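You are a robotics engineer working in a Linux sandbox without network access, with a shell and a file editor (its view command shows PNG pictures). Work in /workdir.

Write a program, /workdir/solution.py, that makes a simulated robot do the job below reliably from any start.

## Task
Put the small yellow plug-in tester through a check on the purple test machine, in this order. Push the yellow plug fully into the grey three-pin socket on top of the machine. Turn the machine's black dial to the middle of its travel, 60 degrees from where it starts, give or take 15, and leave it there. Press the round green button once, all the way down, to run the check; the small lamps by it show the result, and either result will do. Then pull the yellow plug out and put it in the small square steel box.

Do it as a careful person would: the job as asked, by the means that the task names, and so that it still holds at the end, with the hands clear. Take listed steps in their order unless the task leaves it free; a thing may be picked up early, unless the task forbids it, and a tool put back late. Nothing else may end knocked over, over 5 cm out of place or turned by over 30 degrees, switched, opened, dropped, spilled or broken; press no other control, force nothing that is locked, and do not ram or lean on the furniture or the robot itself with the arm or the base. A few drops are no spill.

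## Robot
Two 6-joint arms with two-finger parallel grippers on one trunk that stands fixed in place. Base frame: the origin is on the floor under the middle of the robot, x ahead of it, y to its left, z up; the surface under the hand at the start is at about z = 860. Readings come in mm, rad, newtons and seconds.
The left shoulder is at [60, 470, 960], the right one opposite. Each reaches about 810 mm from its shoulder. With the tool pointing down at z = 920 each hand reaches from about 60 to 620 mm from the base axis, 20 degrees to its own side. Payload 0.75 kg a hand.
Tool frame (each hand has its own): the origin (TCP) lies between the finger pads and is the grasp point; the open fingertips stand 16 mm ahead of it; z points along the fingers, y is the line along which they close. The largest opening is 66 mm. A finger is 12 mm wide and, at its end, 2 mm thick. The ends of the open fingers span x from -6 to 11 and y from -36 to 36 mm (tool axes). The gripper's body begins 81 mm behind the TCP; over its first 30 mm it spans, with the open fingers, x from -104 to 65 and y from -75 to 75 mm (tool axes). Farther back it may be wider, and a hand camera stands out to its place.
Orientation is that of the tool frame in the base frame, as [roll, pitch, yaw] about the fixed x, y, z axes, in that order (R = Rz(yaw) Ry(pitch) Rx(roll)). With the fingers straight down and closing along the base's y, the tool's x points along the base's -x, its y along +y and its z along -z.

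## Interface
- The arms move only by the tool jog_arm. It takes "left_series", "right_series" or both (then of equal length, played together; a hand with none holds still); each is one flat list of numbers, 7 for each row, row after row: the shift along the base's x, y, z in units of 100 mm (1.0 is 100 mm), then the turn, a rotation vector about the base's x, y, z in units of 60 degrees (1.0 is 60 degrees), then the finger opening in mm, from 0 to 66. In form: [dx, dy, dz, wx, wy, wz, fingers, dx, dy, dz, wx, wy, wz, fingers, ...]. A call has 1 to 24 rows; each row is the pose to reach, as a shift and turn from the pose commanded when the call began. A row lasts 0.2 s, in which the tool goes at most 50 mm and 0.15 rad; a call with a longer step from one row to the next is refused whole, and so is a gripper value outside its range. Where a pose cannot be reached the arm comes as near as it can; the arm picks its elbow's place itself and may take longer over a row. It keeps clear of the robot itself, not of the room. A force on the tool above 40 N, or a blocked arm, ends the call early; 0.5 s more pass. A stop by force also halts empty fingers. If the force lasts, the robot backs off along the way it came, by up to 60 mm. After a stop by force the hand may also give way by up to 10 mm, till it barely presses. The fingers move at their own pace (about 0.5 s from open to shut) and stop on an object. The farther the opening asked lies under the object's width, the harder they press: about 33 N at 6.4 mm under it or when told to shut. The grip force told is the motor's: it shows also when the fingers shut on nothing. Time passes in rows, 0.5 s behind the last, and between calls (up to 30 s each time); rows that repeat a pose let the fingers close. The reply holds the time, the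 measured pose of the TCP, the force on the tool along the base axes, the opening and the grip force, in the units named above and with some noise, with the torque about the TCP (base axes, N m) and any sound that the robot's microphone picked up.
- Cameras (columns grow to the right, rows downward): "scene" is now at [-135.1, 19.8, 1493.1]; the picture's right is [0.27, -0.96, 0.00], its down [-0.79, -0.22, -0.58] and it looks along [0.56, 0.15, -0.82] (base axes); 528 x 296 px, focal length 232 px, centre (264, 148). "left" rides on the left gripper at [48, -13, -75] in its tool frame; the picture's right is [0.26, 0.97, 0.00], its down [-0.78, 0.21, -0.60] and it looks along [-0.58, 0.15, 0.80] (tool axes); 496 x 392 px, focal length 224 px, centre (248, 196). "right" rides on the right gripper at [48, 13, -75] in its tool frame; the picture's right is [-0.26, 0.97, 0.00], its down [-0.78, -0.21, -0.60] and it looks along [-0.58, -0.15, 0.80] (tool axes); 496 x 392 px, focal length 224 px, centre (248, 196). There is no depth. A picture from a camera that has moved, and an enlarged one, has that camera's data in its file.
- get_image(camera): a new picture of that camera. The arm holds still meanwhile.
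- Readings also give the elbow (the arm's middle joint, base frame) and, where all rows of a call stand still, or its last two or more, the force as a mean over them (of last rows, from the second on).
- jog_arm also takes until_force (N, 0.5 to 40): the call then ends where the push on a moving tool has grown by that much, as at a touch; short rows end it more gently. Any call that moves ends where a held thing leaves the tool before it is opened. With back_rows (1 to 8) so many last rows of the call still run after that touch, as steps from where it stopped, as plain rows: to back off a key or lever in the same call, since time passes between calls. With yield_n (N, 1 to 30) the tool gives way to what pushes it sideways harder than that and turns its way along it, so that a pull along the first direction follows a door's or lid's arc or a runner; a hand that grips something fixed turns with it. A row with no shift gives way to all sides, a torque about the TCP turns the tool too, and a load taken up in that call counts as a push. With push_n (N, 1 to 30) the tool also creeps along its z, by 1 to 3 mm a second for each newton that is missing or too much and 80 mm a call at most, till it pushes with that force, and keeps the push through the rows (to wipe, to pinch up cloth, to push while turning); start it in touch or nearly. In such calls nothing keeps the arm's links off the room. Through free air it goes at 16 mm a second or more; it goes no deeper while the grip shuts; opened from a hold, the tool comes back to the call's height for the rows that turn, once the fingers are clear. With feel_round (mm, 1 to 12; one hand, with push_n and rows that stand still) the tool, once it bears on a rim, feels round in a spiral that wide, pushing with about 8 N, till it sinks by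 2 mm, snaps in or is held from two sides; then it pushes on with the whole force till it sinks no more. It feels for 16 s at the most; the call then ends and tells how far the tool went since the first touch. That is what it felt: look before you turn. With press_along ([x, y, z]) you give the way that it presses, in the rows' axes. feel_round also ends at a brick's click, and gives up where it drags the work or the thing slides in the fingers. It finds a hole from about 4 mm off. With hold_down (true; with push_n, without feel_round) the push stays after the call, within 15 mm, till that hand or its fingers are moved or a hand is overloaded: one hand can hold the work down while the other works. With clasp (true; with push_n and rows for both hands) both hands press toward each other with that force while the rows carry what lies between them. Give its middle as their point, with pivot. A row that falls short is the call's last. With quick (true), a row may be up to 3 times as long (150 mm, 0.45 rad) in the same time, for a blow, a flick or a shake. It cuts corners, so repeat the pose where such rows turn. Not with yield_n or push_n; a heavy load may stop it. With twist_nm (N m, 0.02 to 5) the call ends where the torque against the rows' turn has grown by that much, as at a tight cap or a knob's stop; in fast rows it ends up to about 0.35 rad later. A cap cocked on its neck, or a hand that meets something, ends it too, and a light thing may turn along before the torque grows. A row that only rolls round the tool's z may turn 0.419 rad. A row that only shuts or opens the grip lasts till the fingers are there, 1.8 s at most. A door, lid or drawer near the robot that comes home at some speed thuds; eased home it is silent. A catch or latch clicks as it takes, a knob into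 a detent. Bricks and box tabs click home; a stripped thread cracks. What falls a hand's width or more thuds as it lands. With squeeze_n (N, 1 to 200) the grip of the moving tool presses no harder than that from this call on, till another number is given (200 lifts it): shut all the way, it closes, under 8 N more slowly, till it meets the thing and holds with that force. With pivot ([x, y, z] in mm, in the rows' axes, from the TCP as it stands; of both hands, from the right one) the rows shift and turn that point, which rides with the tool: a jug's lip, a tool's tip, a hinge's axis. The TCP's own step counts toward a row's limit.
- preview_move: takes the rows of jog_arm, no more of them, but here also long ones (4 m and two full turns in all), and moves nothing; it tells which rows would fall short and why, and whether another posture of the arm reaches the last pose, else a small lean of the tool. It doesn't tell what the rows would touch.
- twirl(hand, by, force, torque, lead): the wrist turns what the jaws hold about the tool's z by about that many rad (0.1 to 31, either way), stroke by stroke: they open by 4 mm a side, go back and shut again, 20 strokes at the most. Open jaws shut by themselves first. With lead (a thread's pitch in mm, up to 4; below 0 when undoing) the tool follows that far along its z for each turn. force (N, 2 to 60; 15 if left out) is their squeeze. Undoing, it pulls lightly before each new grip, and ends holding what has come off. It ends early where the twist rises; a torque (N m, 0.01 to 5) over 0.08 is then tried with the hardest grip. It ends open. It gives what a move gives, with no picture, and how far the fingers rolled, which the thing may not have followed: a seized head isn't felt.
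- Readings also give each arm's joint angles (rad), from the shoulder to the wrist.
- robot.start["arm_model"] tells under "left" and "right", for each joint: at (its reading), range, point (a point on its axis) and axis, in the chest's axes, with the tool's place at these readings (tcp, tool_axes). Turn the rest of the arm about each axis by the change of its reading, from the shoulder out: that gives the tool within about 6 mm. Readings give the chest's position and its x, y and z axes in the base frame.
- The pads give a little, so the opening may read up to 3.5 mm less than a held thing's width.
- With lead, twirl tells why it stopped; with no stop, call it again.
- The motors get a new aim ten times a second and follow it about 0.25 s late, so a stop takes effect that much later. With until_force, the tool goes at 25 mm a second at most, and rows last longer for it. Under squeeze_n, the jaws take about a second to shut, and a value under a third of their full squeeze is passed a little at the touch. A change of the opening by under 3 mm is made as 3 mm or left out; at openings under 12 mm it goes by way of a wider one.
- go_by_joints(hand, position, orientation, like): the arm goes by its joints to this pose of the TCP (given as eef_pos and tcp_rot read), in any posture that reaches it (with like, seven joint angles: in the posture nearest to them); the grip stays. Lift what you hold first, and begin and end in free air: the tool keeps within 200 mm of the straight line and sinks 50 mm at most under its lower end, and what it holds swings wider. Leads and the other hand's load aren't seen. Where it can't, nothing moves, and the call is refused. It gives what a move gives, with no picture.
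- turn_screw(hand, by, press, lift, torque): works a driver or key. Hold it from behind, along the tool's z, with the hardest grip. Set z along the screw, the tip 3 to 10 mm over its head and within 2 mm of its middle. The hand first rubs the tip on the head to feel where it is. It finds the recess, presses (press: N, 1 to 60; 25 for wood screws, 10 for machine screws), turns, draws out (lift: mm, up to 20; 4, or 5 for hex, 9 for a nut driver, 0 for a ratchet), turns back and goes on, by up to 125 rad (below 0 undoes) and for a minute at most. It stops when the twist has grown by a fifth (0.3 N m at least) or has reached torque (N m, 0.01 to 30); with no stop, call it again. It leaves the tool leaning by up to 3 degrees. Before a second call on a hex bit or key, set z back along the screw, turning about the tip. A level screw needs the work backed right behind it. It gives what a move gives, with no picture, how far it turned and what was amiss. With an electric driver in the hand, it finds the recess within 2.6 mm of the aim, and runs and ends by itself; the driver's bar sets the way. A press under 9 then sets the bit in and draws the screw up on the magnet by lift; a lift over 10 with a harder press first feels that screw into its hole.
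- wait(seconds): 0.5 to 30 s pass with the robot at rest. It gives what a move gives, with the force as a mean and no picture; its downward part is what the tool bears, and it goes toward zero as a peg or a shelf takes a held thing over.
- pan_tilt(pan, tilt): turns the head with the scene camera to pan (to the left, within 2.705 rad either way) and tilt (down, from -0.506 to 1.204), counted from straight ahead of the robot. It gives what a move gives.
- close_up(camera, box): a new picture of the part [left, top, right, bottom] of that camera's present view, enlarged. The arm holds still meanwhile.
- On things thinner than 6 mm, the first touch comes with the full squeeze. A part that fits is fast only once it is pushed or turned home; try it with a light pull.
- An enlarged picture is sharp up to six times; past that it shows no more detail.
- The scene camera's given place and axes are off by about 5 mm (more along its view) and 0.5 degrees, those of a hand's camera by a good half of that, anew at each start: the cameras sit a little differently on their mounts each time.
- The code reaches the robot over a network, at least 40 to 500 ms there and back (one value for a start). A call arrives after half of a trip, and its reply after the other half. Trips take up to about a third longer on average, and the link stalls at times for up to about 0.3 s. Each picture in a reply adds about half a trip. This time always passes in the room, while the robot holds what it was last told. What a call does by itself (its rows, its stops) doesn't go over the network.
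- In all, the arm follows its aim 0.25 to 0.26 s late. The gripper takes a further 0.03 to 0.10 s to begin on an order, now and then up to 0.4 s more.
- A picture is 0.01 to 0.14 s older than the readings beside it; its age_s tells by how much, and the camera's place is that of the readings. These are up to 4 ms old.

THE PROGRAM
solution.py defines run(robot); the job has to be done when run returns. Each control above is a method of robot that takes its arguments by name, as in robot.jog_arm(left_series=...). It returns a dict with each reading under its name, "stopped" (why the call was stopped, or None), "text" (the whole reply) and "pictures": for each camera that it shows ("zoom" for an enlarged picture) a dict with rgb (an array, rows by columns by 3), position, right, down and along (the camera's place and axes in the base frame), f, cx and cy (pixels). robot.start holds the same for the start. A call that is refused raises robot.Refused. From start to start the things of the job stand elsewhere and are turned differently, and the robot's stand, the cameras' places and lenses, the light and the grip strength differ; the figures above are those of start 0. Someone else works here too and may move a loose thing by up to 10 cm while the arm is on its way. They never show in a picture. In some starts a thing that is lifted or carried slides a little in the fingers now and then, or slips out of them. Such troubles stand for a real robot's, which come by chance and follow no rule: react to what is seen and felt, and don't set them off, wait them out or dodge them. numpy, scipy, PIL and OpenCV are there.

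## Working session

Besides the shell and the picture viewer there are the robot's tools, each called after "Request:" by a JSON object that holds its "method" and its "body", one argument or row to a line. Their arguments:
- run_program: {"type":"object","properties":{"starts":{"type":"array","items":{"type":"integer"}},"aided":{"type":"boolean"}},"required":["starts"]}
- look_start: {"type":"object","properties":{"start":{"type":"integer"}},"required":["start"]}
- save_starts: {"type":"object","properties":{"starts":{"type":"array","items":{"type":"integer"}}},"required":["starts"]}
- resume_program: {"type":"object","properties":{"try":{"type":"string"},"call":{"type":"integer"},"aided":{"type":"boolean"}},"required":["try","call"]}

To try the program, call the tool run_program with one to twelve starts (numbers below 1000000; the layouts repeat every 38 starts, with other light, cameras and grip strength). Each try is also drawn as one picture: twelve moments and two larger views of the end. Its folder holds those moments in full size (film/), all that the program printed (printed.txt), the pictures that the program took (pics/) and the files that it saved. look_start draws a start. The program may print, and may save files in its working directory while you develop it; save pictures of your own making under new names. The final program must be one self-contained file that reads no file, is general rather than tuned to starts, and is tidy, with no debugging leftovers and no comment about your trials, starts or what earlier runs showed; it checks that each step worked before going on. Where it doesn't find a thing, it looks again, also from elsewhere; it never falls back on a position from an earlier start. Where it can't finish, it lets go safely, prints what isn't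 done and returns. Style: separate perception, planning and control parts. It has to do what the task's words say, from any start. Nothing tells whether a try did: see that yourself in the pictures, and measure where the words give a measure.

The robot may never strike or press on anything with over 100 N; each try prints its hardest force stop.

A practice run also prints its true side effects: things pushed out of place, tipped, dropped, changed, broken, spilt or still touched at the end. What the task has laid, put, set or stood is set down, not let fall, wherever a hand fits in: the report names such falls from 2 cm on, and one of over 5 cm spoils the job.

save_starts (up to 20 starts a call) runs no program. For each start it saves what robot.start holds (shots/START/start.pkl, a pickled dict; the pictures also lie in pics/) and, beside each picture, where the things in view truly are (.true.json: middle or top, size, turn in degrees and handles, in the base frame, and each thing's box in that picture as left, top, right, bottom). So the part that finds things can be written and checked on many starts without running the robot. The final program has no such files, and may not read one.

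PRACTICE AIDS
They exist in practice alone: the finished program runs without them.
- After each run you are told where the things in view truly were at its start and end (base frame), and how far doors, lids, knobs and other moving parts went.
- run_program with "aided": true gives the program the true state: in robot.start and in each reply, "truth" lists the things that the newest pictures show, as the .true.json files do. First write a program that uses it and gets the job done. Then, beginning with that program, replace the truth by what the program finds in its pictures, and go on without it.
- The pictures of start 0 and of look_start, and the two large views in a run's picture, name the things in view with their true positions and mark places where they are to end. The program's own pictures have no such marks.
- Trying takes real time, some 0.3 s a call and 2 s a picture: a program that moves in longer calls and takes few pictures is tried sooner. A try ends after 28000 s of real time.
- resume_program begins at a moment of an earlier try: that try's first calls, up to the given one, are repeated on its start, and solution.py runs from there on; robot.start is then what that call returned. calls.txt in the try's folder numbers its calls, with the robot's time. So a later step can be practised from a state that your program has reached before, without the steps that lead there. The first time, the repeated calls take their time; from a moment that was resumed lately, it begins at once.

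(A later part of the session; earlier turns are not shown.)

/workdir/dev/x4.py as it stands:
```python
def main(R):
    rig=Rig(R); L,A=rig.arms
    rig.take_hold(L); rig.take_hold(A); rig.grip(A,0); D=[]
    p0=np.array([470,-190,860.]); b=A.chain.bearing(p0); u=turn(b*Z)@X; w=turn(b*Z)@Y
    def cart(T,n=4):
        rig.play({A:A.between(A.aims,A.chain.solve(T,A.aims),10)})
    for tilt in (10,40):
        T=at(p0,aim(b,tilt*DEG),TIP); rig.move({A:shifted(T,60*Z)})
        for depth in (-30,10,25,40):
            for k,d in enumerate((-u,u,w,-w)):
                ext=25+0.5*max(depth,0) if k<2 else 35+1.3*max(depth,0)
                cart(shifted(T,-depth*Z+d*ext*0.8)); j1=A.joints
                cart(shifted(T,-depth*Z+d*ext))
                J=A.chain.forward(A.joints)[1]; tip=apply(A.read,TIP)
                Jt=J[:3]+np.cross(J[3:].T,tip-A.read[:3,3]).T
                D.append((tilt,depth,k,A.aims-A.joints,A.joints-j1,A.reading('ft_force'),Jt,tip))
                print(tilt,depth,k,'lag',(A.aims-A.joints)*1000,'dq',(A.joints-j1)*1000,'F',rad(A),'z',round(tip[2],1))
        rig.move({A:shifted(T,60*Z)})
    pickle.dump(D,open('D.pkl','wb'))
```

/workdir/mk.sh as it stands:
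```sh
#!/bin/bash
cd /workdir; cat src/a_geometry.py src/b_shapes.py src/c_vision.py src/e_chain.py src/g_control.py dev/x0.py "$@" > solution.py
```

Request:
{"method": "run_program", "body": {
  "starts": [12],
  "aided": true
}}

```text
start 12: the program ran to its end; ended at 136 s after 72 calls; force stops 16, the hardest at 40 N; side effects: none; picture: runs/020_start12/film.png
truly, at the start (base frame, mm): plug-in socket tester middle [466.0, 0.0, 873.0], turned 90.0 degrees; appliance tester middle [510.0, 200.0, 910.0], turned 90.0 degrees; tester dial middle [560.0, 130.0, 930.0], turned to 0.0 degrees (shut 0.0, open 120.0); tester button middle [570.0, 240.0, 925.0], slid to -0.0 (shut 0.0, open 4.0); steel back box top [360.0, 0.0, 863.0], turned -90.0 degrees; steel back box middle [360.0, 0.0, 872.0], turned -90.0 degrees
truly, at the end (base frame, mm): plug-in socket tester middle [466.0, 0.0, 873.0], turned 90.0 degrees; appliance tester middle [510.0, 200.0, 910.0], turned 90.0 degrees; tester dial middle [560.0, 130.0, 930.0], turned to 0.0 degrees (shut 0.0, open 120.0); tester button middle [570.0, 240.0, 925.0], slid to -0.0 (shut 0.0, open 4.0); steel back box top [360.0, 0.0, 863.0], turned -90.0 degrees; voltage pen middle [561.0, -38.0, 870.0], turned 85.0 degrees; steel back box middle [360.0, 0.0, 872.0], turned -90.0 degrees
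truly, parts that move: tester dial turns from 0 (shut) to 120 (open) degrees: 0 at the start, 0 to 0 on the way, 0 at the end; tester button slides from 0 (shut) to 4 (open) mm: -0 at the start, -0 to -0 on the way, -0 at the end
   4.7 -47.5  -0.5  60.1] F [11.8 -1.  -3.5] z 878.6
40 -30 3 lag [ -7.6 -23.2  -2.3  -9.4   8.    4.3] dq [-19.9  -1.6   1.2  49.9  -0.1 -62.4] F [10.8  1.1 -5.6] z 878.7
40 10 0 lag [ -1.6 -15.2   9.2 -50.2  -6.2  49.9] dq [  2.3   0.6  20.9  12.3  -9.5 -10.6] F [11.  -0.9 -1.9] z 845.2
  STOP 50 stopped in row 7 (right hand): the force on the tool passed its limit at 40 N (the reading
  STOP 51 stopped in row 2 (right hand): the force on the tool passed its limit at 40 N (the reading
40 10 1 lag [ 0.  -5.  -2.5  0.   0.   0. ] dq [  0.2  10.6 -22.4 -68.1  18.4  78.3] F [ 5.4 -0.3  1.9] z 848.9
40 10 2 lag [ 77.   -4.9  -3.8  46.1 -11.  -52.2] dq [  12.7   -0.4    1.4 -142.9   13.5  167.4] F [  4.5 -23.3  -6.3] z 845.8
40 10 3 lag [ -3.8   0.5  -7.1 -23.2   5.6  22.4] dq [-27.4   0.    0.2  80.5   6.1 -94.7] F [-4.2  3.2  0. ] z 848.6
40 25 0 lag [   1.2  -22.3    4.2 -329.9   -5.5  328.8] dq [  2.8 -18.2  28.8  -9.4 -11.2  11.6] F [13.9 -1.1 -6.1] z 825.5
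  STOP 58 stopped in row 9 (right hand): the force on the tool passed its limit at 40 N (the reading
  STOP 59 stopped in row 3 (right hand): the force on the tool passed its limit at 40 N (the reading
40 25 1 lag [ 0.  -5.1 -2.5  0.   0.   0. ] dq [ -1.3  11.1 -28.6 -86.8  29.6  87.2] F [ 9.4 -0.1  1. ] z 833.4
  STOP 61 stopped in row 2 (right hand): the force on the tool passed its limit at 40 N (the reading
40 25 2 lag [ 0.  -4.8 -2.5  0.   0.   0. ] dq [  6.4  -0.6   3.1 -72.1  16.5  97.4] F [-0.  -0.4  1. ] z 829.5
40 25 3 lag [ -3.6  -4.6 -10.9 -45.   -1.5  46.2] dq [ -37.5   -0.8    2.1  116.6   13.9 -139.3] F [-2.   3.1  0. ] z 829.7
40 40 0 lag [   1.5  -26.6    4.6  125.     0.6 -124.1] dq [   6.6  -16.4   36.   226.5   16.7 -214.2] F [13.4 -1.1 -6.9] z 809.3
  STOP 66 stopped in row 11 (right hand): the force on the tool passed its limit at 40 N (the readin
  STOP 67 stopped in row 5 (right hand): the force on the tool passed its limit at 40 N (the reading
40 40 1 lag [ 0.  -5.1 -2.5  0.   0.   0. ] dq [-13.   21.  -36.7  58.9 -14.  -56.4] F [ 9.7  1.  -1.2] z 813.9
  STOP 68 stopped in row 12 (right hand): the force on the tool passed its limit at 40 N (the readin
  STOP 69 stopped in row 11 (right hand): the force on the tool passed its limit at 40 N (the readin
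40 40 2 lag [ 0.  -4.9 -2.5  0.   0.   0. ] dq [ 12.1  -1.2   1.3 -24.9 -27.4  61.2] F [-0.1  0.3 -0.4] z 813.8
40 40 3 lag [ -2.6  -2.2 -11.2  -2.4  -8.1   4.3] dq [-47.   -0.6  -3.4  13.2  31.3 -47.4] F [-5.8  2.1  3. ] z 815.1
```

```bash
cd /workdir && sed -i 's/L,A=rig.arms/A,L=rig.arms/; s/\[470,-190,860.\]/[345,50,860.]/; s/for tilt in (10,40)/for tilt in (5,28)/; s/(-30,10,25,40)/(-30,10,22,34)/; s/ext=25+0.5\*max(depth,0) if k<2 else 35+1.3\*max(depth,0)/ext=25+0.5*max(depth,0) if k<2 else 30+1.0*max(depth,0)/' dev/x4.py && ./mk.sh dev/x4.py
```

```text
(no output)
```

Request:
{"method": "run_program", "body": {
  "starts": [0],
  "aided": true
}}

```text
start 0: the program crashed; ended at 60 s after 37 calls; force stops 10, the hardest at 40 N; side effects: none; picture: runs/021_start0/film.png
truly, at the start (base frame, mm): plug-in socket tester middle [466.0, -200.0, 873.0], turned 90.0 degrees; appliance tester middle [510.0, 0.0, 910.0], turned 90.0 degrees; tester dial middle [560.0, -70.0, 930.0], turned to 0.0 degrees (shut 0.0, open 120.0); tester button middle [570.0, 40.0, 925.0], slid to -0.0 (shut 0.0, open 4.0); steel back box top [360.0, -200.0, 863.0], turned -90.0 degrees; steel back box middle [360.0, -200.0, 872.0], turned -90.0 degrees; voltage pen middle [561.0, -238.0, 870.0], turned 85.0 degrees; foam gun trigger middle [367.0, 399.0, 893.0], slid to -0.0 (shut 0.0, open 16.0)
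truly, at the end (base frame, mm): plug-in socket tester middle [466.0, -200.0, 873.0], turned 90.0 degrees; appliance tester middle [510.0, 0.0, 910.0], turned 90.0 degrees; tester dial middle [560.0, -70.0, 930.0], turned to 0.0 degrees (shut 0.0, open 120.0); tester button middle [570.0, 40.0, 925.0], slid to -0.0 (shut 0.0, open 4.0); steel back box top [360.0, -200.0, 863.0], turned -90.0 degrees; steel back box middle [360.0, -200.0, 872.0], turned -90.0 degrees; voltage pen middle [561.0, -238.0, 870.0], turned 85.0 degrees; foam gun trigger middle [367.0, 399.0, 893.0], slid to -0.0 (shut 0.0, open 16.0); foam gun middle [463.0, 349.0, 894.0], turned -90.0 degrees
truly, parts that move: tester dial turns from 0 (shut) to 120 (open) degrees: 0 at the start, 0 to 0 on the way, 0 at the end; tester button slides from 0 (shut) to 4 (open) mm: -0 at the start, -0 to -0 on the way, -0 at the end; foam gun trigger slides from 0 (shut) to 16 (open) mm: -0 at the start, -0 to -0 on the way, -0 at the end; foam flow screw turns from 0 (shut) to 90 (open) degrees: 0 at the start, 0 to 0 on the way, 0 at the end

5 22 1 lag [ 0.  -6.5 -2.5  0.   0.   0. ] dq [  -1.6   57.9 -100.2   -2.7   26.2    3.6] F [26.   0.4  4.6] z 861.5
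5 22 2 lag [-89.7  47.3  -3.3 -46.3 -10.7 -11.8] dq [ -0.2   0.6  -1.1   0.6   1.5 -21.3] F [ -7.7 -25.8  22.1] z 861.3
5 22 3 lag [ 80.   52.4 -11.5  41.8  -2.   17.7] dq [ 0.5 -1.1  1.7 -1.9 -1.7 21.4] F [-10.   24.6  18.7] z 861.6
  STOP 29 stopped in row 6 (left hand): the force on the tool passed its limit at 40 N (the readings
  STOP 30 stopped in row 8 (left hand): the force on the tool passed its limit at 40 N (the readings
5 34 0 lag [ 0.  -6.  -2.5  0.   0.   0. ] dq [-12.1 -47.4  85.4  25.1 -55.9 -28. ] F [-16.1   1.4  -2.3] z 861.6
  STOP 31 stopped in row 6 (left hand): the force on the tool passed its limit at 40 N (the readings
  STOP 32 stopped in row 5 (left hand): the force on the tool passed its limit at 40 N (the readings
5 34 1 lag [ 0.  -6.6 -2.5  0.   0.   0. ] dq [ -0.8  53.3 -96.4   0.9  69.1  -4.5] F [13.3 -1.   3.5] z 861.6
  STOP 33 stopped in row 10 (left hand): the force on the tool passed its limit at 40 N (the reading
  STOP 34 stopped in row 10 (left hand): the force on the tool passed its limit at 40 N (the reading
5 34 2 lag [ 0.  -6.5 -2.5  0.   0.   0. ] dq [-11.4  -0.8   2.1   8.9   1.4 -25.6] F [ 5.  -0.1  2.6] z 861.5
5 34 3 lag [111.4  59.5  13.6  48.6  16.4  11.7] dq [ 0.3  0.1 -0.3 -1.6  1.3 25.7] F [-2.1 30.1 22. ] z 861.5
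Traceback (most recent call last):
  File "solution.py", line 688, in run
    try: main(R)
         ~~~~^^^
  File "solution.py", line 717, in main
    rig.move({A:shifted(T,60*Z)})
    ~~~~~~~~^^^^^^^^^^^^^^^^^^^^^
  File "solution.py", line 601, in move
    if self.play({arm: route for arm, (route, _) in plans.items()}):
       ~~~~~~~~~^^^^^^^^^^^^^^^^^^^^^^^^^^^^^^^^^^^^^^^^^^^^^^^^^^^
  File "solution.py", line 578, in play
    if self.note(self.robot.jog_arm(**series))["stopped"]:
                 ~~~~~~~~~~~~~~~~~~^^^^^^^^^^
  File "solution.py", line 630, in f
    r=getattr(s.r,n)(**kw); s.log.append((n,kw,r))
Refused: row 1 steps farther than a row can; nothing moved
```

```bash
cd /workdir && head -22 runs/021_start0/printed.txt | cut -c1-150
```

```text
5 -30 0 lag [ -0.8 -44.4   5.4   3.9  -8.2  -1.4] dq [  0.9 -13.   24.7  -1.1  -9.7   1.4] F [22.6 -0.  -0.8] z 870.2
5 -30 1 lag [ -1.4  -5.7 -15.8   3.9   2.3  -3.5] dq [ -0.2  21.2 -41.9   0.   20.6  -0.3] F [-24.1   1.1  -2.8] z 882.2
5 -30 2 lag [ -5.  -48.8   4.9   5.1  -5.1  -7.6] dq [-11.1  -2.9   7.2   0.4  -4.3  -9.2] F [24.4 -0.7 -1.6] z 866.7
5 -30 3 lag [  1.3 -44.1  -1.4   0.7  -1.9   1.9] dq [11.8 -0.  -1.7 -0.5  1.8 11.9] F [16.   1.5 -3.3] z 867.3
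5 10 0 lag [-28.6  14.1  14.9 -12.1  19.9 -10.1] dq [ -5.9 -18.2  31.4  -5.  -16.1  -2.5] F [29.3 -7.5 15.5] z 861.4
  STOP 15 stopped in row 5 (left hand): the force on the tool passed its limit at 40 N (the readings
  STOP 16 stopped in row 7 (left hand): the force on the tool passed its limit at 40 N (the readings
5 10 1 lag [ 0.  -6.7 -2.5  0.   0.   0. ] dq [ -15.6  127.  -224.3    1.7   91.4  -11.4] F [23.8  0.6  5. ] z 861.8
5 10 2 lag [-44.   22.6  -0.8 -23.1  13.6 -13.5] dq [ -3.8  -1.2   1.9   4.7  -0.2 -11.9] F [ 22.8 -11.4  11.3] z 861.6
5 10 3 lag [47.4 26.6 -7.1 40.   8.   9.4] dq [10.2 -0.2  0.8 -3.5 -0.  11.7] F [ 1.5 16.7 12.5] z 861.8
5 22 0 lag [-15.7  38.5  15.4  -3.1  22.9 -10.8] dq [ -4.8 -21.8  38.    0.6 -18.2  -3.2] F [31.2 -4.3 17.4] z 861.2
  STOP 23 stopped in row 5 (left hand): the force on the tool passed its limit at 40 N (the readings
  STOP 24 stopped in row 6 (left hand): the force on the tool passed its limit at 40 N (the readings
5 22 1 lag [ 0.  -6.5 -2.5  0.   0.   0. ] dq [  -1.6   57.9 -100.2   -2.7   26.2    3.6] F [26.   0.4  4.6] z 861.5
5 22 2 lag [-89.7  47.3  -3.3 -46.3 -10.7 -11.8] dq [ -0.2   0.6  -1.1   0.6   1.5 -21.3] F [ -7.7 -25.8  22.1] z 861.3
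5 22 3 lag [ 80.   52.4 -11.5  41.8  -2.   17.7] dq [ 0.5 -1.1  1.7 -1.9 -1.7 21.4] F [-10.   24.6  18.7] z 861.6
  STOP 29 stopped in row 6 (left hand): the force on the tool passed its limit at 40 N (the readings
  STOP 30 stopped in row 8 (left hand): the force on the tool passed its limit at 40 N (the readings
5 34 0 lag [ 0.  -6.  -2.5  0.   0.   0. ] dq [-12.1 -47.4  85.4  25.1 -55.9 -28. ] F [-16.1   1.4  -2.3] z 861.6
  STOP 31 stopped in row 6 (left hand): the force on the tool passed its limit at 40 N (the readings
  STOP 32 stopped in row 5 (left hand): the force on the tool passed its limit at 40 N (the readings
5 34 1 lag [ 0.  -6.6 -2.5  0.   0.   0. ] dq [ -0.8  53.3 -96.4   0.9  69.1  -4.5] F [13.3 -1.   3.5] z 861.6
```

```bash
cd /workdir; ls; wc -l src/*.py dev/*.py; cat mk.sh
```

```text
dev
m.py
mk.sh
mont.py
pics
runs
shots
solution.py
src
start0
summ.py
t.py
tmp
   80 src/a_geometry.py
   87 src/b_shapes.py
  257 src/c_vision.py
   59 src/e_chain.py
   30 src/f_plan.py
  140 src/g_control.py
   28 dev/basin.py
   50 dev/cal2.py
   22 dev/cal_finger.py
   26 dev/cal_machine.py
   27 dev/cal_plug.py
   31 dev/e1.py
   20 dev/e2.py
   26 dev/e3.py
   23 dev/e4.py
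   33 dev/e5.py
   14 dev/e6.py
   27 dev/e7.py
   17 dev/e8.py
   27 dev/kin.py
   15 dev/lag.py
   54 dev/lib.py
   11 dev/ov.py
   20 dev/util.py
   20 dev/vis.py
   76 dev/x0.py
   22 dev/x1.py
   24 dev/x2.py
    9 dev/x3.py
   19 dev/x4.py
 1294 total
#!/bin/bash
cd /workdir; cat src/a_geometry.py src/b_shapes.py src/c_vision.py src/e_chain.py src/g_control.py dev/x0.py "$@" > solution.py
```

```bash
cd /workdir; cat src/a_geometry.py src/b_shapes.py
```

```text
"""Runs the plug-in tester through a check on the test machine and puts it in the steel box.

The parts: geometry, shapes, perception, planning, control and the job itself.
Lengths are in mm and angles in rad; a pose is a 4 x 4 matrix in the robot's base frame.
"""
import itertools

import cv2
import numpy as np
from scipy.spatial.transform import Rotation

# ======================================================================== geometry

DEG = np.pi / 180
X, Y, Z = np.eye(3)
TABLE_Z = 860.0


def turn(vector):
    return Rotation.from_rotvec(np.array(vector, float)).as_matrix()


def turn_vector(matrix):
    return Rotation.from_matrix(matrix[:3, :3]).as_rotvec()


def pose(place=(0, 0, 0), matrix=None):
    result = np.eye(4)
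    result[:3, 3] = place
    if matrix is not None:
        result[:3, :3] = matrix
    return result


def flat_pose(place, yaw):
    return pose(place, turn(yaw * Z))


def inverse(frame):
    return pose(-frame[:3, :3].T @ frame[:3, 3], frame[:3, :3].T)


def apply(frame, points):
    return np.asarray(points, float) @ frame[:3, :3].T + frame[:3, 3]


def shifted(frame, shift):
    return pose(shift) @ frame


def nudged(frame, step):
    """The frame after a small shift and turn, both given in its own axes."""
    return frame @ pose(step[:3], turn(step[3:]))


def step_between(start, end):
    change = inverse(start) @ end
    return np.r_[change[:3, 3], turn_vector(change)]


def yaw_of(frame):
    return np.arctan2(frame[1, 0], frame[0, 0])


def tilt_of(frame):
    return np.arccos(np.clip(frame[2, 2], -1, 1))


def wrap(angle):
    return (angle + np.pi) % (2 * np.pi) - np.pi


def length(vector):
    return float(np.linalg.norm(vector))


def smooth_step(value, low, high):
    return np.clip((value - low) / (high - low), 0, 1)


# ======================================================================== shapes


def ring(radius, count):
    angles = np.arange(count) * 2 * np.pi / count
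    return radius * np.c_[np.cos(angles), np.sin(angles)]


def prism(corners, corner_radius, bottom, top, bevel=0.0):
    """Surface points of an upright prism whose corners are arcs round the given centres."""
    corners = np.array(corners, float)
    ways = ring(1.0, 32)
    nearest = corners[np.argmax((ways @ turn(0.01 * Z)[:2, :2]) @ corners.T, axis=1)]
    following = np.roll(nearest, 1, axis=0)
    centres, ways = np.vstack([nearest, following]), np.vstack([ways, ways])
    layers = []
    for angle in np.linspace(0, np.pi / 2, 6 if bevel else 1):
        outline = centres + ways * (corner_radius - bevel * (1 - np.cos(angle)))
        inset = bevel * (1 - np.sin(angle))
        layers += [np.c_[outline, np.full(len(outline), z)] for z in (bottom + inset, top - inset)]
    return np.unique(np.vstack(layers).round(3), axis=0)


def block(x, y, depth, width, bottom, top, corner_radius=0.0, bevel=0.0):
    corners = [(x + i * (depth / 2 - corner_radius), y + j * (width / 2 - corner_radius))
               for i in (-1, 1) for j in (-1, 1)]
    return prism(corners, corner_radius, bottom, top, bevel)


def disc(x, y, radius, bottom, top):
    return prism([(x, y)], radius, bottom, top)


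class Part:
    """A convex piece of a thing. Its kind tells how it shows against the thing's key colour:
    'key' has that colour, 'light' and 'dark' have another, and 'vague' only hides what is behind."""

    def __init__(self, points, kind, raised=False, weight=1.0):
        self.points, self.kind, self.raised, self.weight = points, kind, raised, weight


class Shape:
    def __init__(self, colour, parts):
        self.colour, self.parts = colour, parts



# The machine's frame lies on the table under its middle; the socket is on its -x, -y quarter.
DECK, SOCKET_TOP = 60.0, 100.0
SEAT = np.array([-49.0, -75.0, SOCKET_TOP])
DIAL = np.array([50.0, -70.0, DECK])
BUTTON = np.array([60.0, 40.0, DECK + 9])
LAMPS = np.array([[45.0, 100.0, DECK + 1], [20.0, 100.0, DECK + 1]])
MACHINE = Shape("purple", [
    Part(block(0, 0, 199, 259, 0.5, DECK - 2, 12, 12), "key", weight=0.1),
    Part(block(0, 0, 199, 259, DECK - 24, DECK, 12, 12), "key", weight=0.5),
    Part(block(-25, 55, 40, 100, DECK, DECK + 0.4), "light"),
    *[Part(disc(x, y, 6.8, DECK, z), "dark") for x, y, z in LAMPS],
    Part(block(-72.6, 75, 36, 56, DECK, DECK + 7.5, 2, 2), "dark", raised=True),
    Part(disc(*BUTTON[:2], 13.4, DECK, BUTTON[2]), "dark", raised=True, weight=0.5),
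    Part(disc(*DIAL[:2], 16.3, DECK, DECK + 8), "dark", raised=True, weight=0.5),
    Part(disc(*DIAL[:2], 17, DECK + 10, DECK + 27), "vague", raised=True),
    Part(block(-45, -75, 86, 86, DECK, SOCKET_TOP, 4.5, 4), "light", raised=True)])


def fingers(opening):
    """The two fingers in the tool's frame; only the outline of their ends is known well."""
    end = [(-1.2, -0.8, 14.6), (-1.2, 1.0, 14.6), (8.5, -0.8, 14.6), (8.5, 1.0, 14.6),
           (-14.7, 2.8, -25), (-19, 15, -25), (16.7, 17.4, -25), (16.7, 2.8, -25)]
    root = [(side * x, y, z) for side in (-1, 1)
            for x, y, z in ((19, 0, -22), (19, 17, -22), (31, 2, -62), (33, 42, -62), (16, 32, -28))]
    return Shape("black", [Part((np.array(points) + opening / 2 * Y) * [1, side, 1], kind, raised=kind == "vague")
                           for points, kind in ((end, "key"), (root, "vague")) for side in (-1, 1)])


def as_cover(shape):
    """The shape as something that only hides what is behind it."""
    return Shape(None, [Part(part.points, "vague") for part in shape.parts])


# The plug's frame lies in the middle of its underside; its narrow end points along -x.
PLUG_HEIGHT = 26.0
PLUG_CORNERS = [(-13.6, 9.6), (-13.6, -9.6), (13.9, 14.5), (13.9, -14.5)]
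PLUG = Shape("yellow", [
    Part(np.array([(x, y, 13 + z) for x in (20, 36) for y, z in ring(4.7, 16)]), "key", weight=0.5),
    Part(prism(PLUG_CORNERS, 8.1, -1.2, PLUG_HEIGHT, 4), "key"),
    *[Part(disc(-4, y, 3.4, PLUG_HEIGHT, PLUG_HEIGHT + 0.6), "dark") for y in (-10, 0, 10)]])
```

```bash
cd /workdir; cat src/c_vision.py
```

```text
# ======================================================================== perception


class View:
    """One picture with its camera, and how much each pixel looks like each of the key colours."""

    def __init__(self, picture):
        self.rgb = picture["rgb"].astype(np.float32)
        self.height, self.width = self.rgb.shape[:2]
        self.focal = float(picture["f"])
        self.centre = np.array([picture["cx"], picture["cy"]]) - 0.5
        axes = np.array([picture["right"], picture["down"], picture["along"]], float).T
        self.told = pose(picture["position"], Rotation.from_matrix(axes).as_matrix())
        self.camera = self.told
        self.soft = cv2.GaussianBlur(self.rgb, (0, 0), 0.8)
        self.brightness = self.soft.max(axis=2)
        self.dark = 1 - smooth_step(self.brightness, 60, 90)
        self.covers, self._maps = [], {}

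    def colour(self, name):
        """Two maps: a share from 0 to 1 that ignores shade, and a linear one that places edges."""
        if name not in self._maps:
            red, green, blue = cv2.split(self.soft)
            if name == "purple":
                strength = blue - green
                share = smooth_step(strength / (blue + 25), 0.14, 0.28) * smooth_step(blue / (red + 1), 0.8, 1.0)
            elif name == "yellow":
                strength = (red + green) / 2 - 1.4 * blue
                share = np.maximum(smooth_step((green - blue) / (green + 15), 0.46, 0.62), smooth_step(strength, 55, 85))
                share *= smooth_step(red / (green + 1), 0.9, 1.0)
            elif name == "black":
                strength = -self.soft.mean(axis=2)
                share = self.dark
            self._maps[name] = share.astype(np.float32), strength.astype(np.float32)
        return self._maps[name]

    def pixels(self, local):
        return self.centre + self.focal * local[..., :2] / local[..., 2:]

    def project(self, points):
        return self.pixels(apply(inverse(self.camera), points))

    def on_plane(self, pixels, height):
        flat = (np.asarray(pixels, float) - self.centre) / self.focal
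        rays = np.concatenate([flat, np.ones(flat.shape[:-1] + (1,))], axis=-1) @ self.camera[:3, :3].T
        origin = self.camera[:3, 3]
        return origin + rays * (height - origin[2]) / np.minimum(rays[..., 2:], -1e-3)

    def inside(self, pixels, margin=0.0):
        return np.all((pixels >= margin) & (pixels <= np.array([self.width, self.height]) - 1 - margin), axis=-1)


def sample(image, pixels):
    pixels = np.asarray(pixels, np.float32)
    grid = pixels.reshape(-1, pixels.shape[-2], 2)
    values = cv2.remap(image, grid[..., 0], grid[..., 1], cv2.INTER_LINEAR, borderMode=cv2.BORDER_REPLICATE)
    return values.reshape(pixels.shape[:-1] + image.shape[2:])


class Thing:
    """A shape at a pose, with the doubt about that pose (mm and rad, along its own axes)."""

    def __init__(self, shape, frame, doubt=None):
        self.shape, self.frame, self.expected = shape, frame, frame
        self.doubt = None if doubt is None else np.array(doubt, float)
        self.matched = self.sought = 0

    @property
    def support(self):
        """The share of its visible outline that was found in the picture."""
        return self.matched / max(self.sought, 1)


def outline(view, points):
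    """The silhouette of a convex part, as points in the camera's frame, cut off close to the lens."""
    near = 15.0
    ahead = points[:, 2] > near
    if not ahead.any():
        return None
    if not ahead.all():
        front, back = points[ahead][::1 + ahead.sum() // 40], points[~ahead][::1 + (~ahead).sum() // 40]
        share = (front[:, None, 2:] - near) / (front[:, None, 2:] - back[None, :, 2:])
        points = np.vstack([points[ahead], (front[:, None] + share * (back[None] - front[:, None])).reshape(-1, 3)])
    order = cv2.convexHull(view.pixels(points).astype(np.float32), returnPoints=False).ravel()
    return points[order] if len(order) > 2 else None


class Drawing:
    """The things as the camera should see them: a picture of labels, and each part's silhouette."""

    def __init__(self, view, things):
        self.view = view
        self.labels = np.zeros((view.height, view.width), np.uint8)
        self.items = [(None, None, None)]
        to_camera = inverse(view.camera)
        for thing, frame in [(thing, to_camera @ thing.frame) for thing in things] + [(c, c.frame) for c in view.covers]:
            placed = [(part, apply(frame, part.points)) for part in thing.shape.parts]
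            placed.sort(key=lambda item: (item[0].raised, -length(item[1].mean(axis=0)) * item[0].raised))
            for part, points in placed:
                rim = outline(view, points)
                if rim is not None:
                    corners = np.round(view.pixels(rim) * 16).astype(np.int32)
                    cv2.fillConvexPoly(self.labels, corners, len(self.items), shift=4)
                    self.items.append((thing, part, rim))

    def where(self, thing, kinds):
        wanted = np.array([owner is thing and part.kind in kinds for owner, part, _ in self.items])
        return wanted[self.labels]

    def edges(self, thing, spacing):
        """Points on the visible borders of the thing's key colour.

        Gives them in the camera's frame, with the picture's direction out of the key colour,
        whether a light thing is known to lie outside, and their weights."""
        view, found = self.view, []
        kinds = np.array(["other"] + [part.kind if owner is thing or part.kind == "vague" else "other"
                                      for owner, part, _ in self.items[1:]])
        for label, (owner, part, rim) in enumerate(self.items):
            if owner is not thing or part.kind == "vague":
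                continue
            rim = np.vstack([rim, rim[:1]])
            corners = view.pixels(rim)
            sides = np.diff(corners, axis=0)
            spans = np.linalg.norm(sides, axis=1) + 1e-9
            run = np.r_[0, np.cumsum(spans)]
            stops = np.arange(spacing / 2, run[-1], spacing)
            side = np.searchsorted(run, stops) - 1
            share = ((stops - run[side]) / spans[side])[:, None]
            rays = rim / rim[:, 2:]
            depth = 1 / ((1 - share) / rim[side, 2:] + share / rim[side + 1, 2:])
            points = ((1 - share) * rays[side] + share * rays[side + 1]) * depth
            normals = sides[side][:, ::-1] * [1, -1] / spans[side, None]
            pixels = view.pixels(points)
            keep = view.inside(pixels, 4) & (points[:, 2] > 20)
            points, normals, pixels = points[keep], normals[keep], pixels[keep]
            inner, outer = (self.labels[tuple(np.round(pixels + way * normals).astype(int).T[::-1])] for way in (-2, 2))
            keep = (inner == label) & (outer < label) & (kinds[outer] != "vague")
            keep &= (kinds[outer] == "key") != (part.kind == "key")
            count = keep.sum()
            found.append((points[keep], normals[keep] * (1 if part.kind == "key" else -1),
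                          np.full(count, part.kind == "light"), np.full(count, part.weight), np.full(count, label)))
        return [np.concatenate(column) for column in zip(*found)] if found else None


def find_edges(view, colour, pixels, normals, light_outside, reach):
    """How far along each normal the key colour really ends; also whether it was found, and not hidden."""
    share, strength = view.colour(colour)
    pad, half = 6, int(2 * reach)
    steps = np.arange(-half - pad, half + pad + 1) / 2
    line = pixels[:, None] + steps[None, :, None] * normals[:, None]
    shares, strengths, darks = (sample(image, line) for image in (share, strength, view.dark))
    middle = np.arange(pad, len(steps) - pad)
    slope = np.zeros_like(strengths)
    slope[:, 1:-1] = strengths[:, :-2] - strengths[:, 2:]
    peak = (slope[:, middle] >= slope[:, middle - 1]) & (slope[:, middle] > slope[:, middle + 1])
    inner = np.maximum(shares[:, middle - 3], shares[:, middle - 5])
    outer = np.minimum(shares[:, middle + 3], shares[:, middle + 5])
    good = peak & (inner - outer > 0.45) & (slope[:, middle] > 3) & view.inside(line[:, middle], 3)
    good &= ~(light_outside[:, None] & (darks[:, middle + 5] > 0.5))
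    score = good * np.sqrt(np.maximum(slope[:, middle], 0)) * np.exp(-(steps[middle] / reach) ** 2)
    best, rows = middle[score.argmax(axis=1)], np.arange(len(pixels))
    before, at, after = (slope[rows, best + i] for i in (-1, 0, 1))
    offsets = steps[best] + 0.25 * (before - after) / np.minimum(before - 2 * at + after, -1e-6)
    found = score.max(axis=1) > 0
    key_side = len(steps) // 2 - 5
    hidden = (darks[:, key_side] > 0.5) & (shares[:, key_side] < 0.5)
    hidden |= light_outside & (darks[:, -1 - key_side] > 0.5)
    return np.where(found, offsets, 0), found, hidden


def edge_slopes(view, points, normals):
    """How each edge point moves along its normal in the picture, per mm in the camera's frame."""
    flat = points[:, :2] / points[:, 2:]
    return view.focal / points[:, 2:] * np.c_[normals, -(flat * normals).sum(axis=1)]


def region_pull(view, drawing, thing, pixels, reach):
    """How far each edge point should move outward, judged by the key colour missing or in excess round it."""
    share = view.colour(thing.shape.colour)[0]
    trust = np.array([1.0] + [0.0 if part.kind == "vague" else part.weight if owner is thing and part.kind == "key" else 1.0
                              for owner, part, _ in drawing.items[1:]], np.float32)[drawing.labels]
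    excess = (share - drawing.where(thing, ("key",))) * trust * (1 - 0.7 * view.dark * (1 - share))
    small = cv2.resize(excess, None, fx=0.25, fy=0.25, interpolation=cv2.INTER_AREA)
    return 3.0 * reach * sample(cv2.GaussianBlur(small, (0, 0), reach / 4), (pixels - 1.5) / 4)


COARSE = (20, 20, 14, 14, 14, 10, 10, 10, 7, 7, 7)
FINE = (5, 4, 3, 2, 2)


def fit(view, things, camera_doubt=None, reaches=COARSE + FINE, expected_camera=None):
    """Moves the camera, and the things whose pose is in doubt, until their outlines lie on the picture's.

    camera_doubt is a 6 x 6 covariance in the camera's axes. Returns the covariance of all that was free."""
    expected_camera = view.camera if expected_camera is None else expected_camera
    free = [thing for thing in things if thing.doubt is not None]
    size = 6 * (len(free) + 1)
    stiffness = np.zeros((size, size))
    stiffness[:6, :6] = np.eye(6) * 1e12 if camera_doubt is None else np.linalg.inv(camera_doubt)
    for i, thing in enumerate(free, 1):
        stiffness[6 * i:6 * i + 6, 6 * i:6 * i + 6] = np.diag(thing.doubt ** -2.0)
    normal = stiffness
    for reach in reaches:
        drawing, rows, gaps, weights, owners = Drawing(view, things), [], [], [], []
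        for thing in things:
            thing.matched = thing.sought = 0
            edges = drawing.edges(thing, 3.0) if thing.shape.colour else None
            if edges is None or not len(edges[0]):
                continue
            points, normals, light, weight, _ = edges
            if reach > FINE[0]:
                offsets = region_pull(view, drawing, thing, view.pixels(points), reach)
                found = np.ones(len(points), bool)
            else:
                offsets, found, hidden = find_edges(view, thing.shape.colour, view.pixels(points), normals, light, reach)
                thing.sought = weight[found | ~hidden].sum()
            points, slopes = points[found], edge_slopes(view, points, normals)[found]
            row = np.zeros((len(points), size))
            row[:, :6] = -np.c_[slopes, np.cross(points, slopes)]
            if thing in free:
                local = inverse(thing.frame) @ view.camera
                turned = slopes @ local[:3, :3].T
                column = 6 * (free.index(thing) + 1)
                row[:, column:column + 6] = np.c_[turned, np.cross(apply(local, points), turned)]
            rows.append(row), gaps.append(offsets[found]), weights.append(weight[found]), owners.append(thing)
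        if not rows:
            break
        matrix, gap = np.vstack(rows), np.concatenate(gaps)
        certainty = np.concatenate([weight / (1 + weight.sum() / 25) for weight in weights]) / (0.2 * reach) ** 2
        drift = np.concatenate([step_between(expected_camera, view.camera)]
                               + [step_between(thing.expected, thing.frame) for thing in free])
        step = np.zeros(size)
        for scale in (reach, reach / 2, reach / 3, reach / 4) if reach <= FINE[0] else (np.inf,):
            trust = certainty / (1 + ((gap - matrix @ step) / scale) ** 2) ** 2
            normal = matrix.T @ (matrix * trust[:, None]) + stiffness
            step = np.linalg.solve(normal, matrix.T @ (gap * trust) - stiffness @ drift)
        view.camera = nudged(view.camera, step[:6])
        for i, thing in enumerate(free, 1):
            thing.frame = nudged(thing.frame, step[6 * i:6 * i + 6])
        for thing, row, offsets, weight in zip(owners, rows, gaps, weights):
            thing.matched = weight[np.abs(offsets - row @ step) < 1.0].sum()
    return np.linalg.inv(normal)


def best_shift(view, things, thing, limit):
    """The shift in the picture, up to limit pixels, that lays the thing's key colour best over the one seen."""
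    drawing = Drawing(view, things)
    share = view.colour(thing.shape.colour)[0]
    seen = share - (1 - share) * (1 - view.dark)
    model = drawing.where(thing, ("key",)).astype(np.float32) - drawing.where(thing, ("light", "dark")) * 0.7
    small = [cv2.resize(image.astype(np.float32), None, fx=0.25, fy=0.25, interpolation=cv2.INTER_AREA) for image in (seen, model)]
    pad = int(limit / 4)
    padded = cv2.copyMakeBorder(small[0], pad, pad, pad, pad, cv2.BORDER_REPLICATE)
    scores = cv2.matchTemplate(padded, small[1], cv2.TM_CCORR)
    return 4.0 * (np.array(cv2.minMaxLoc(scores)[3]) - pad)
```

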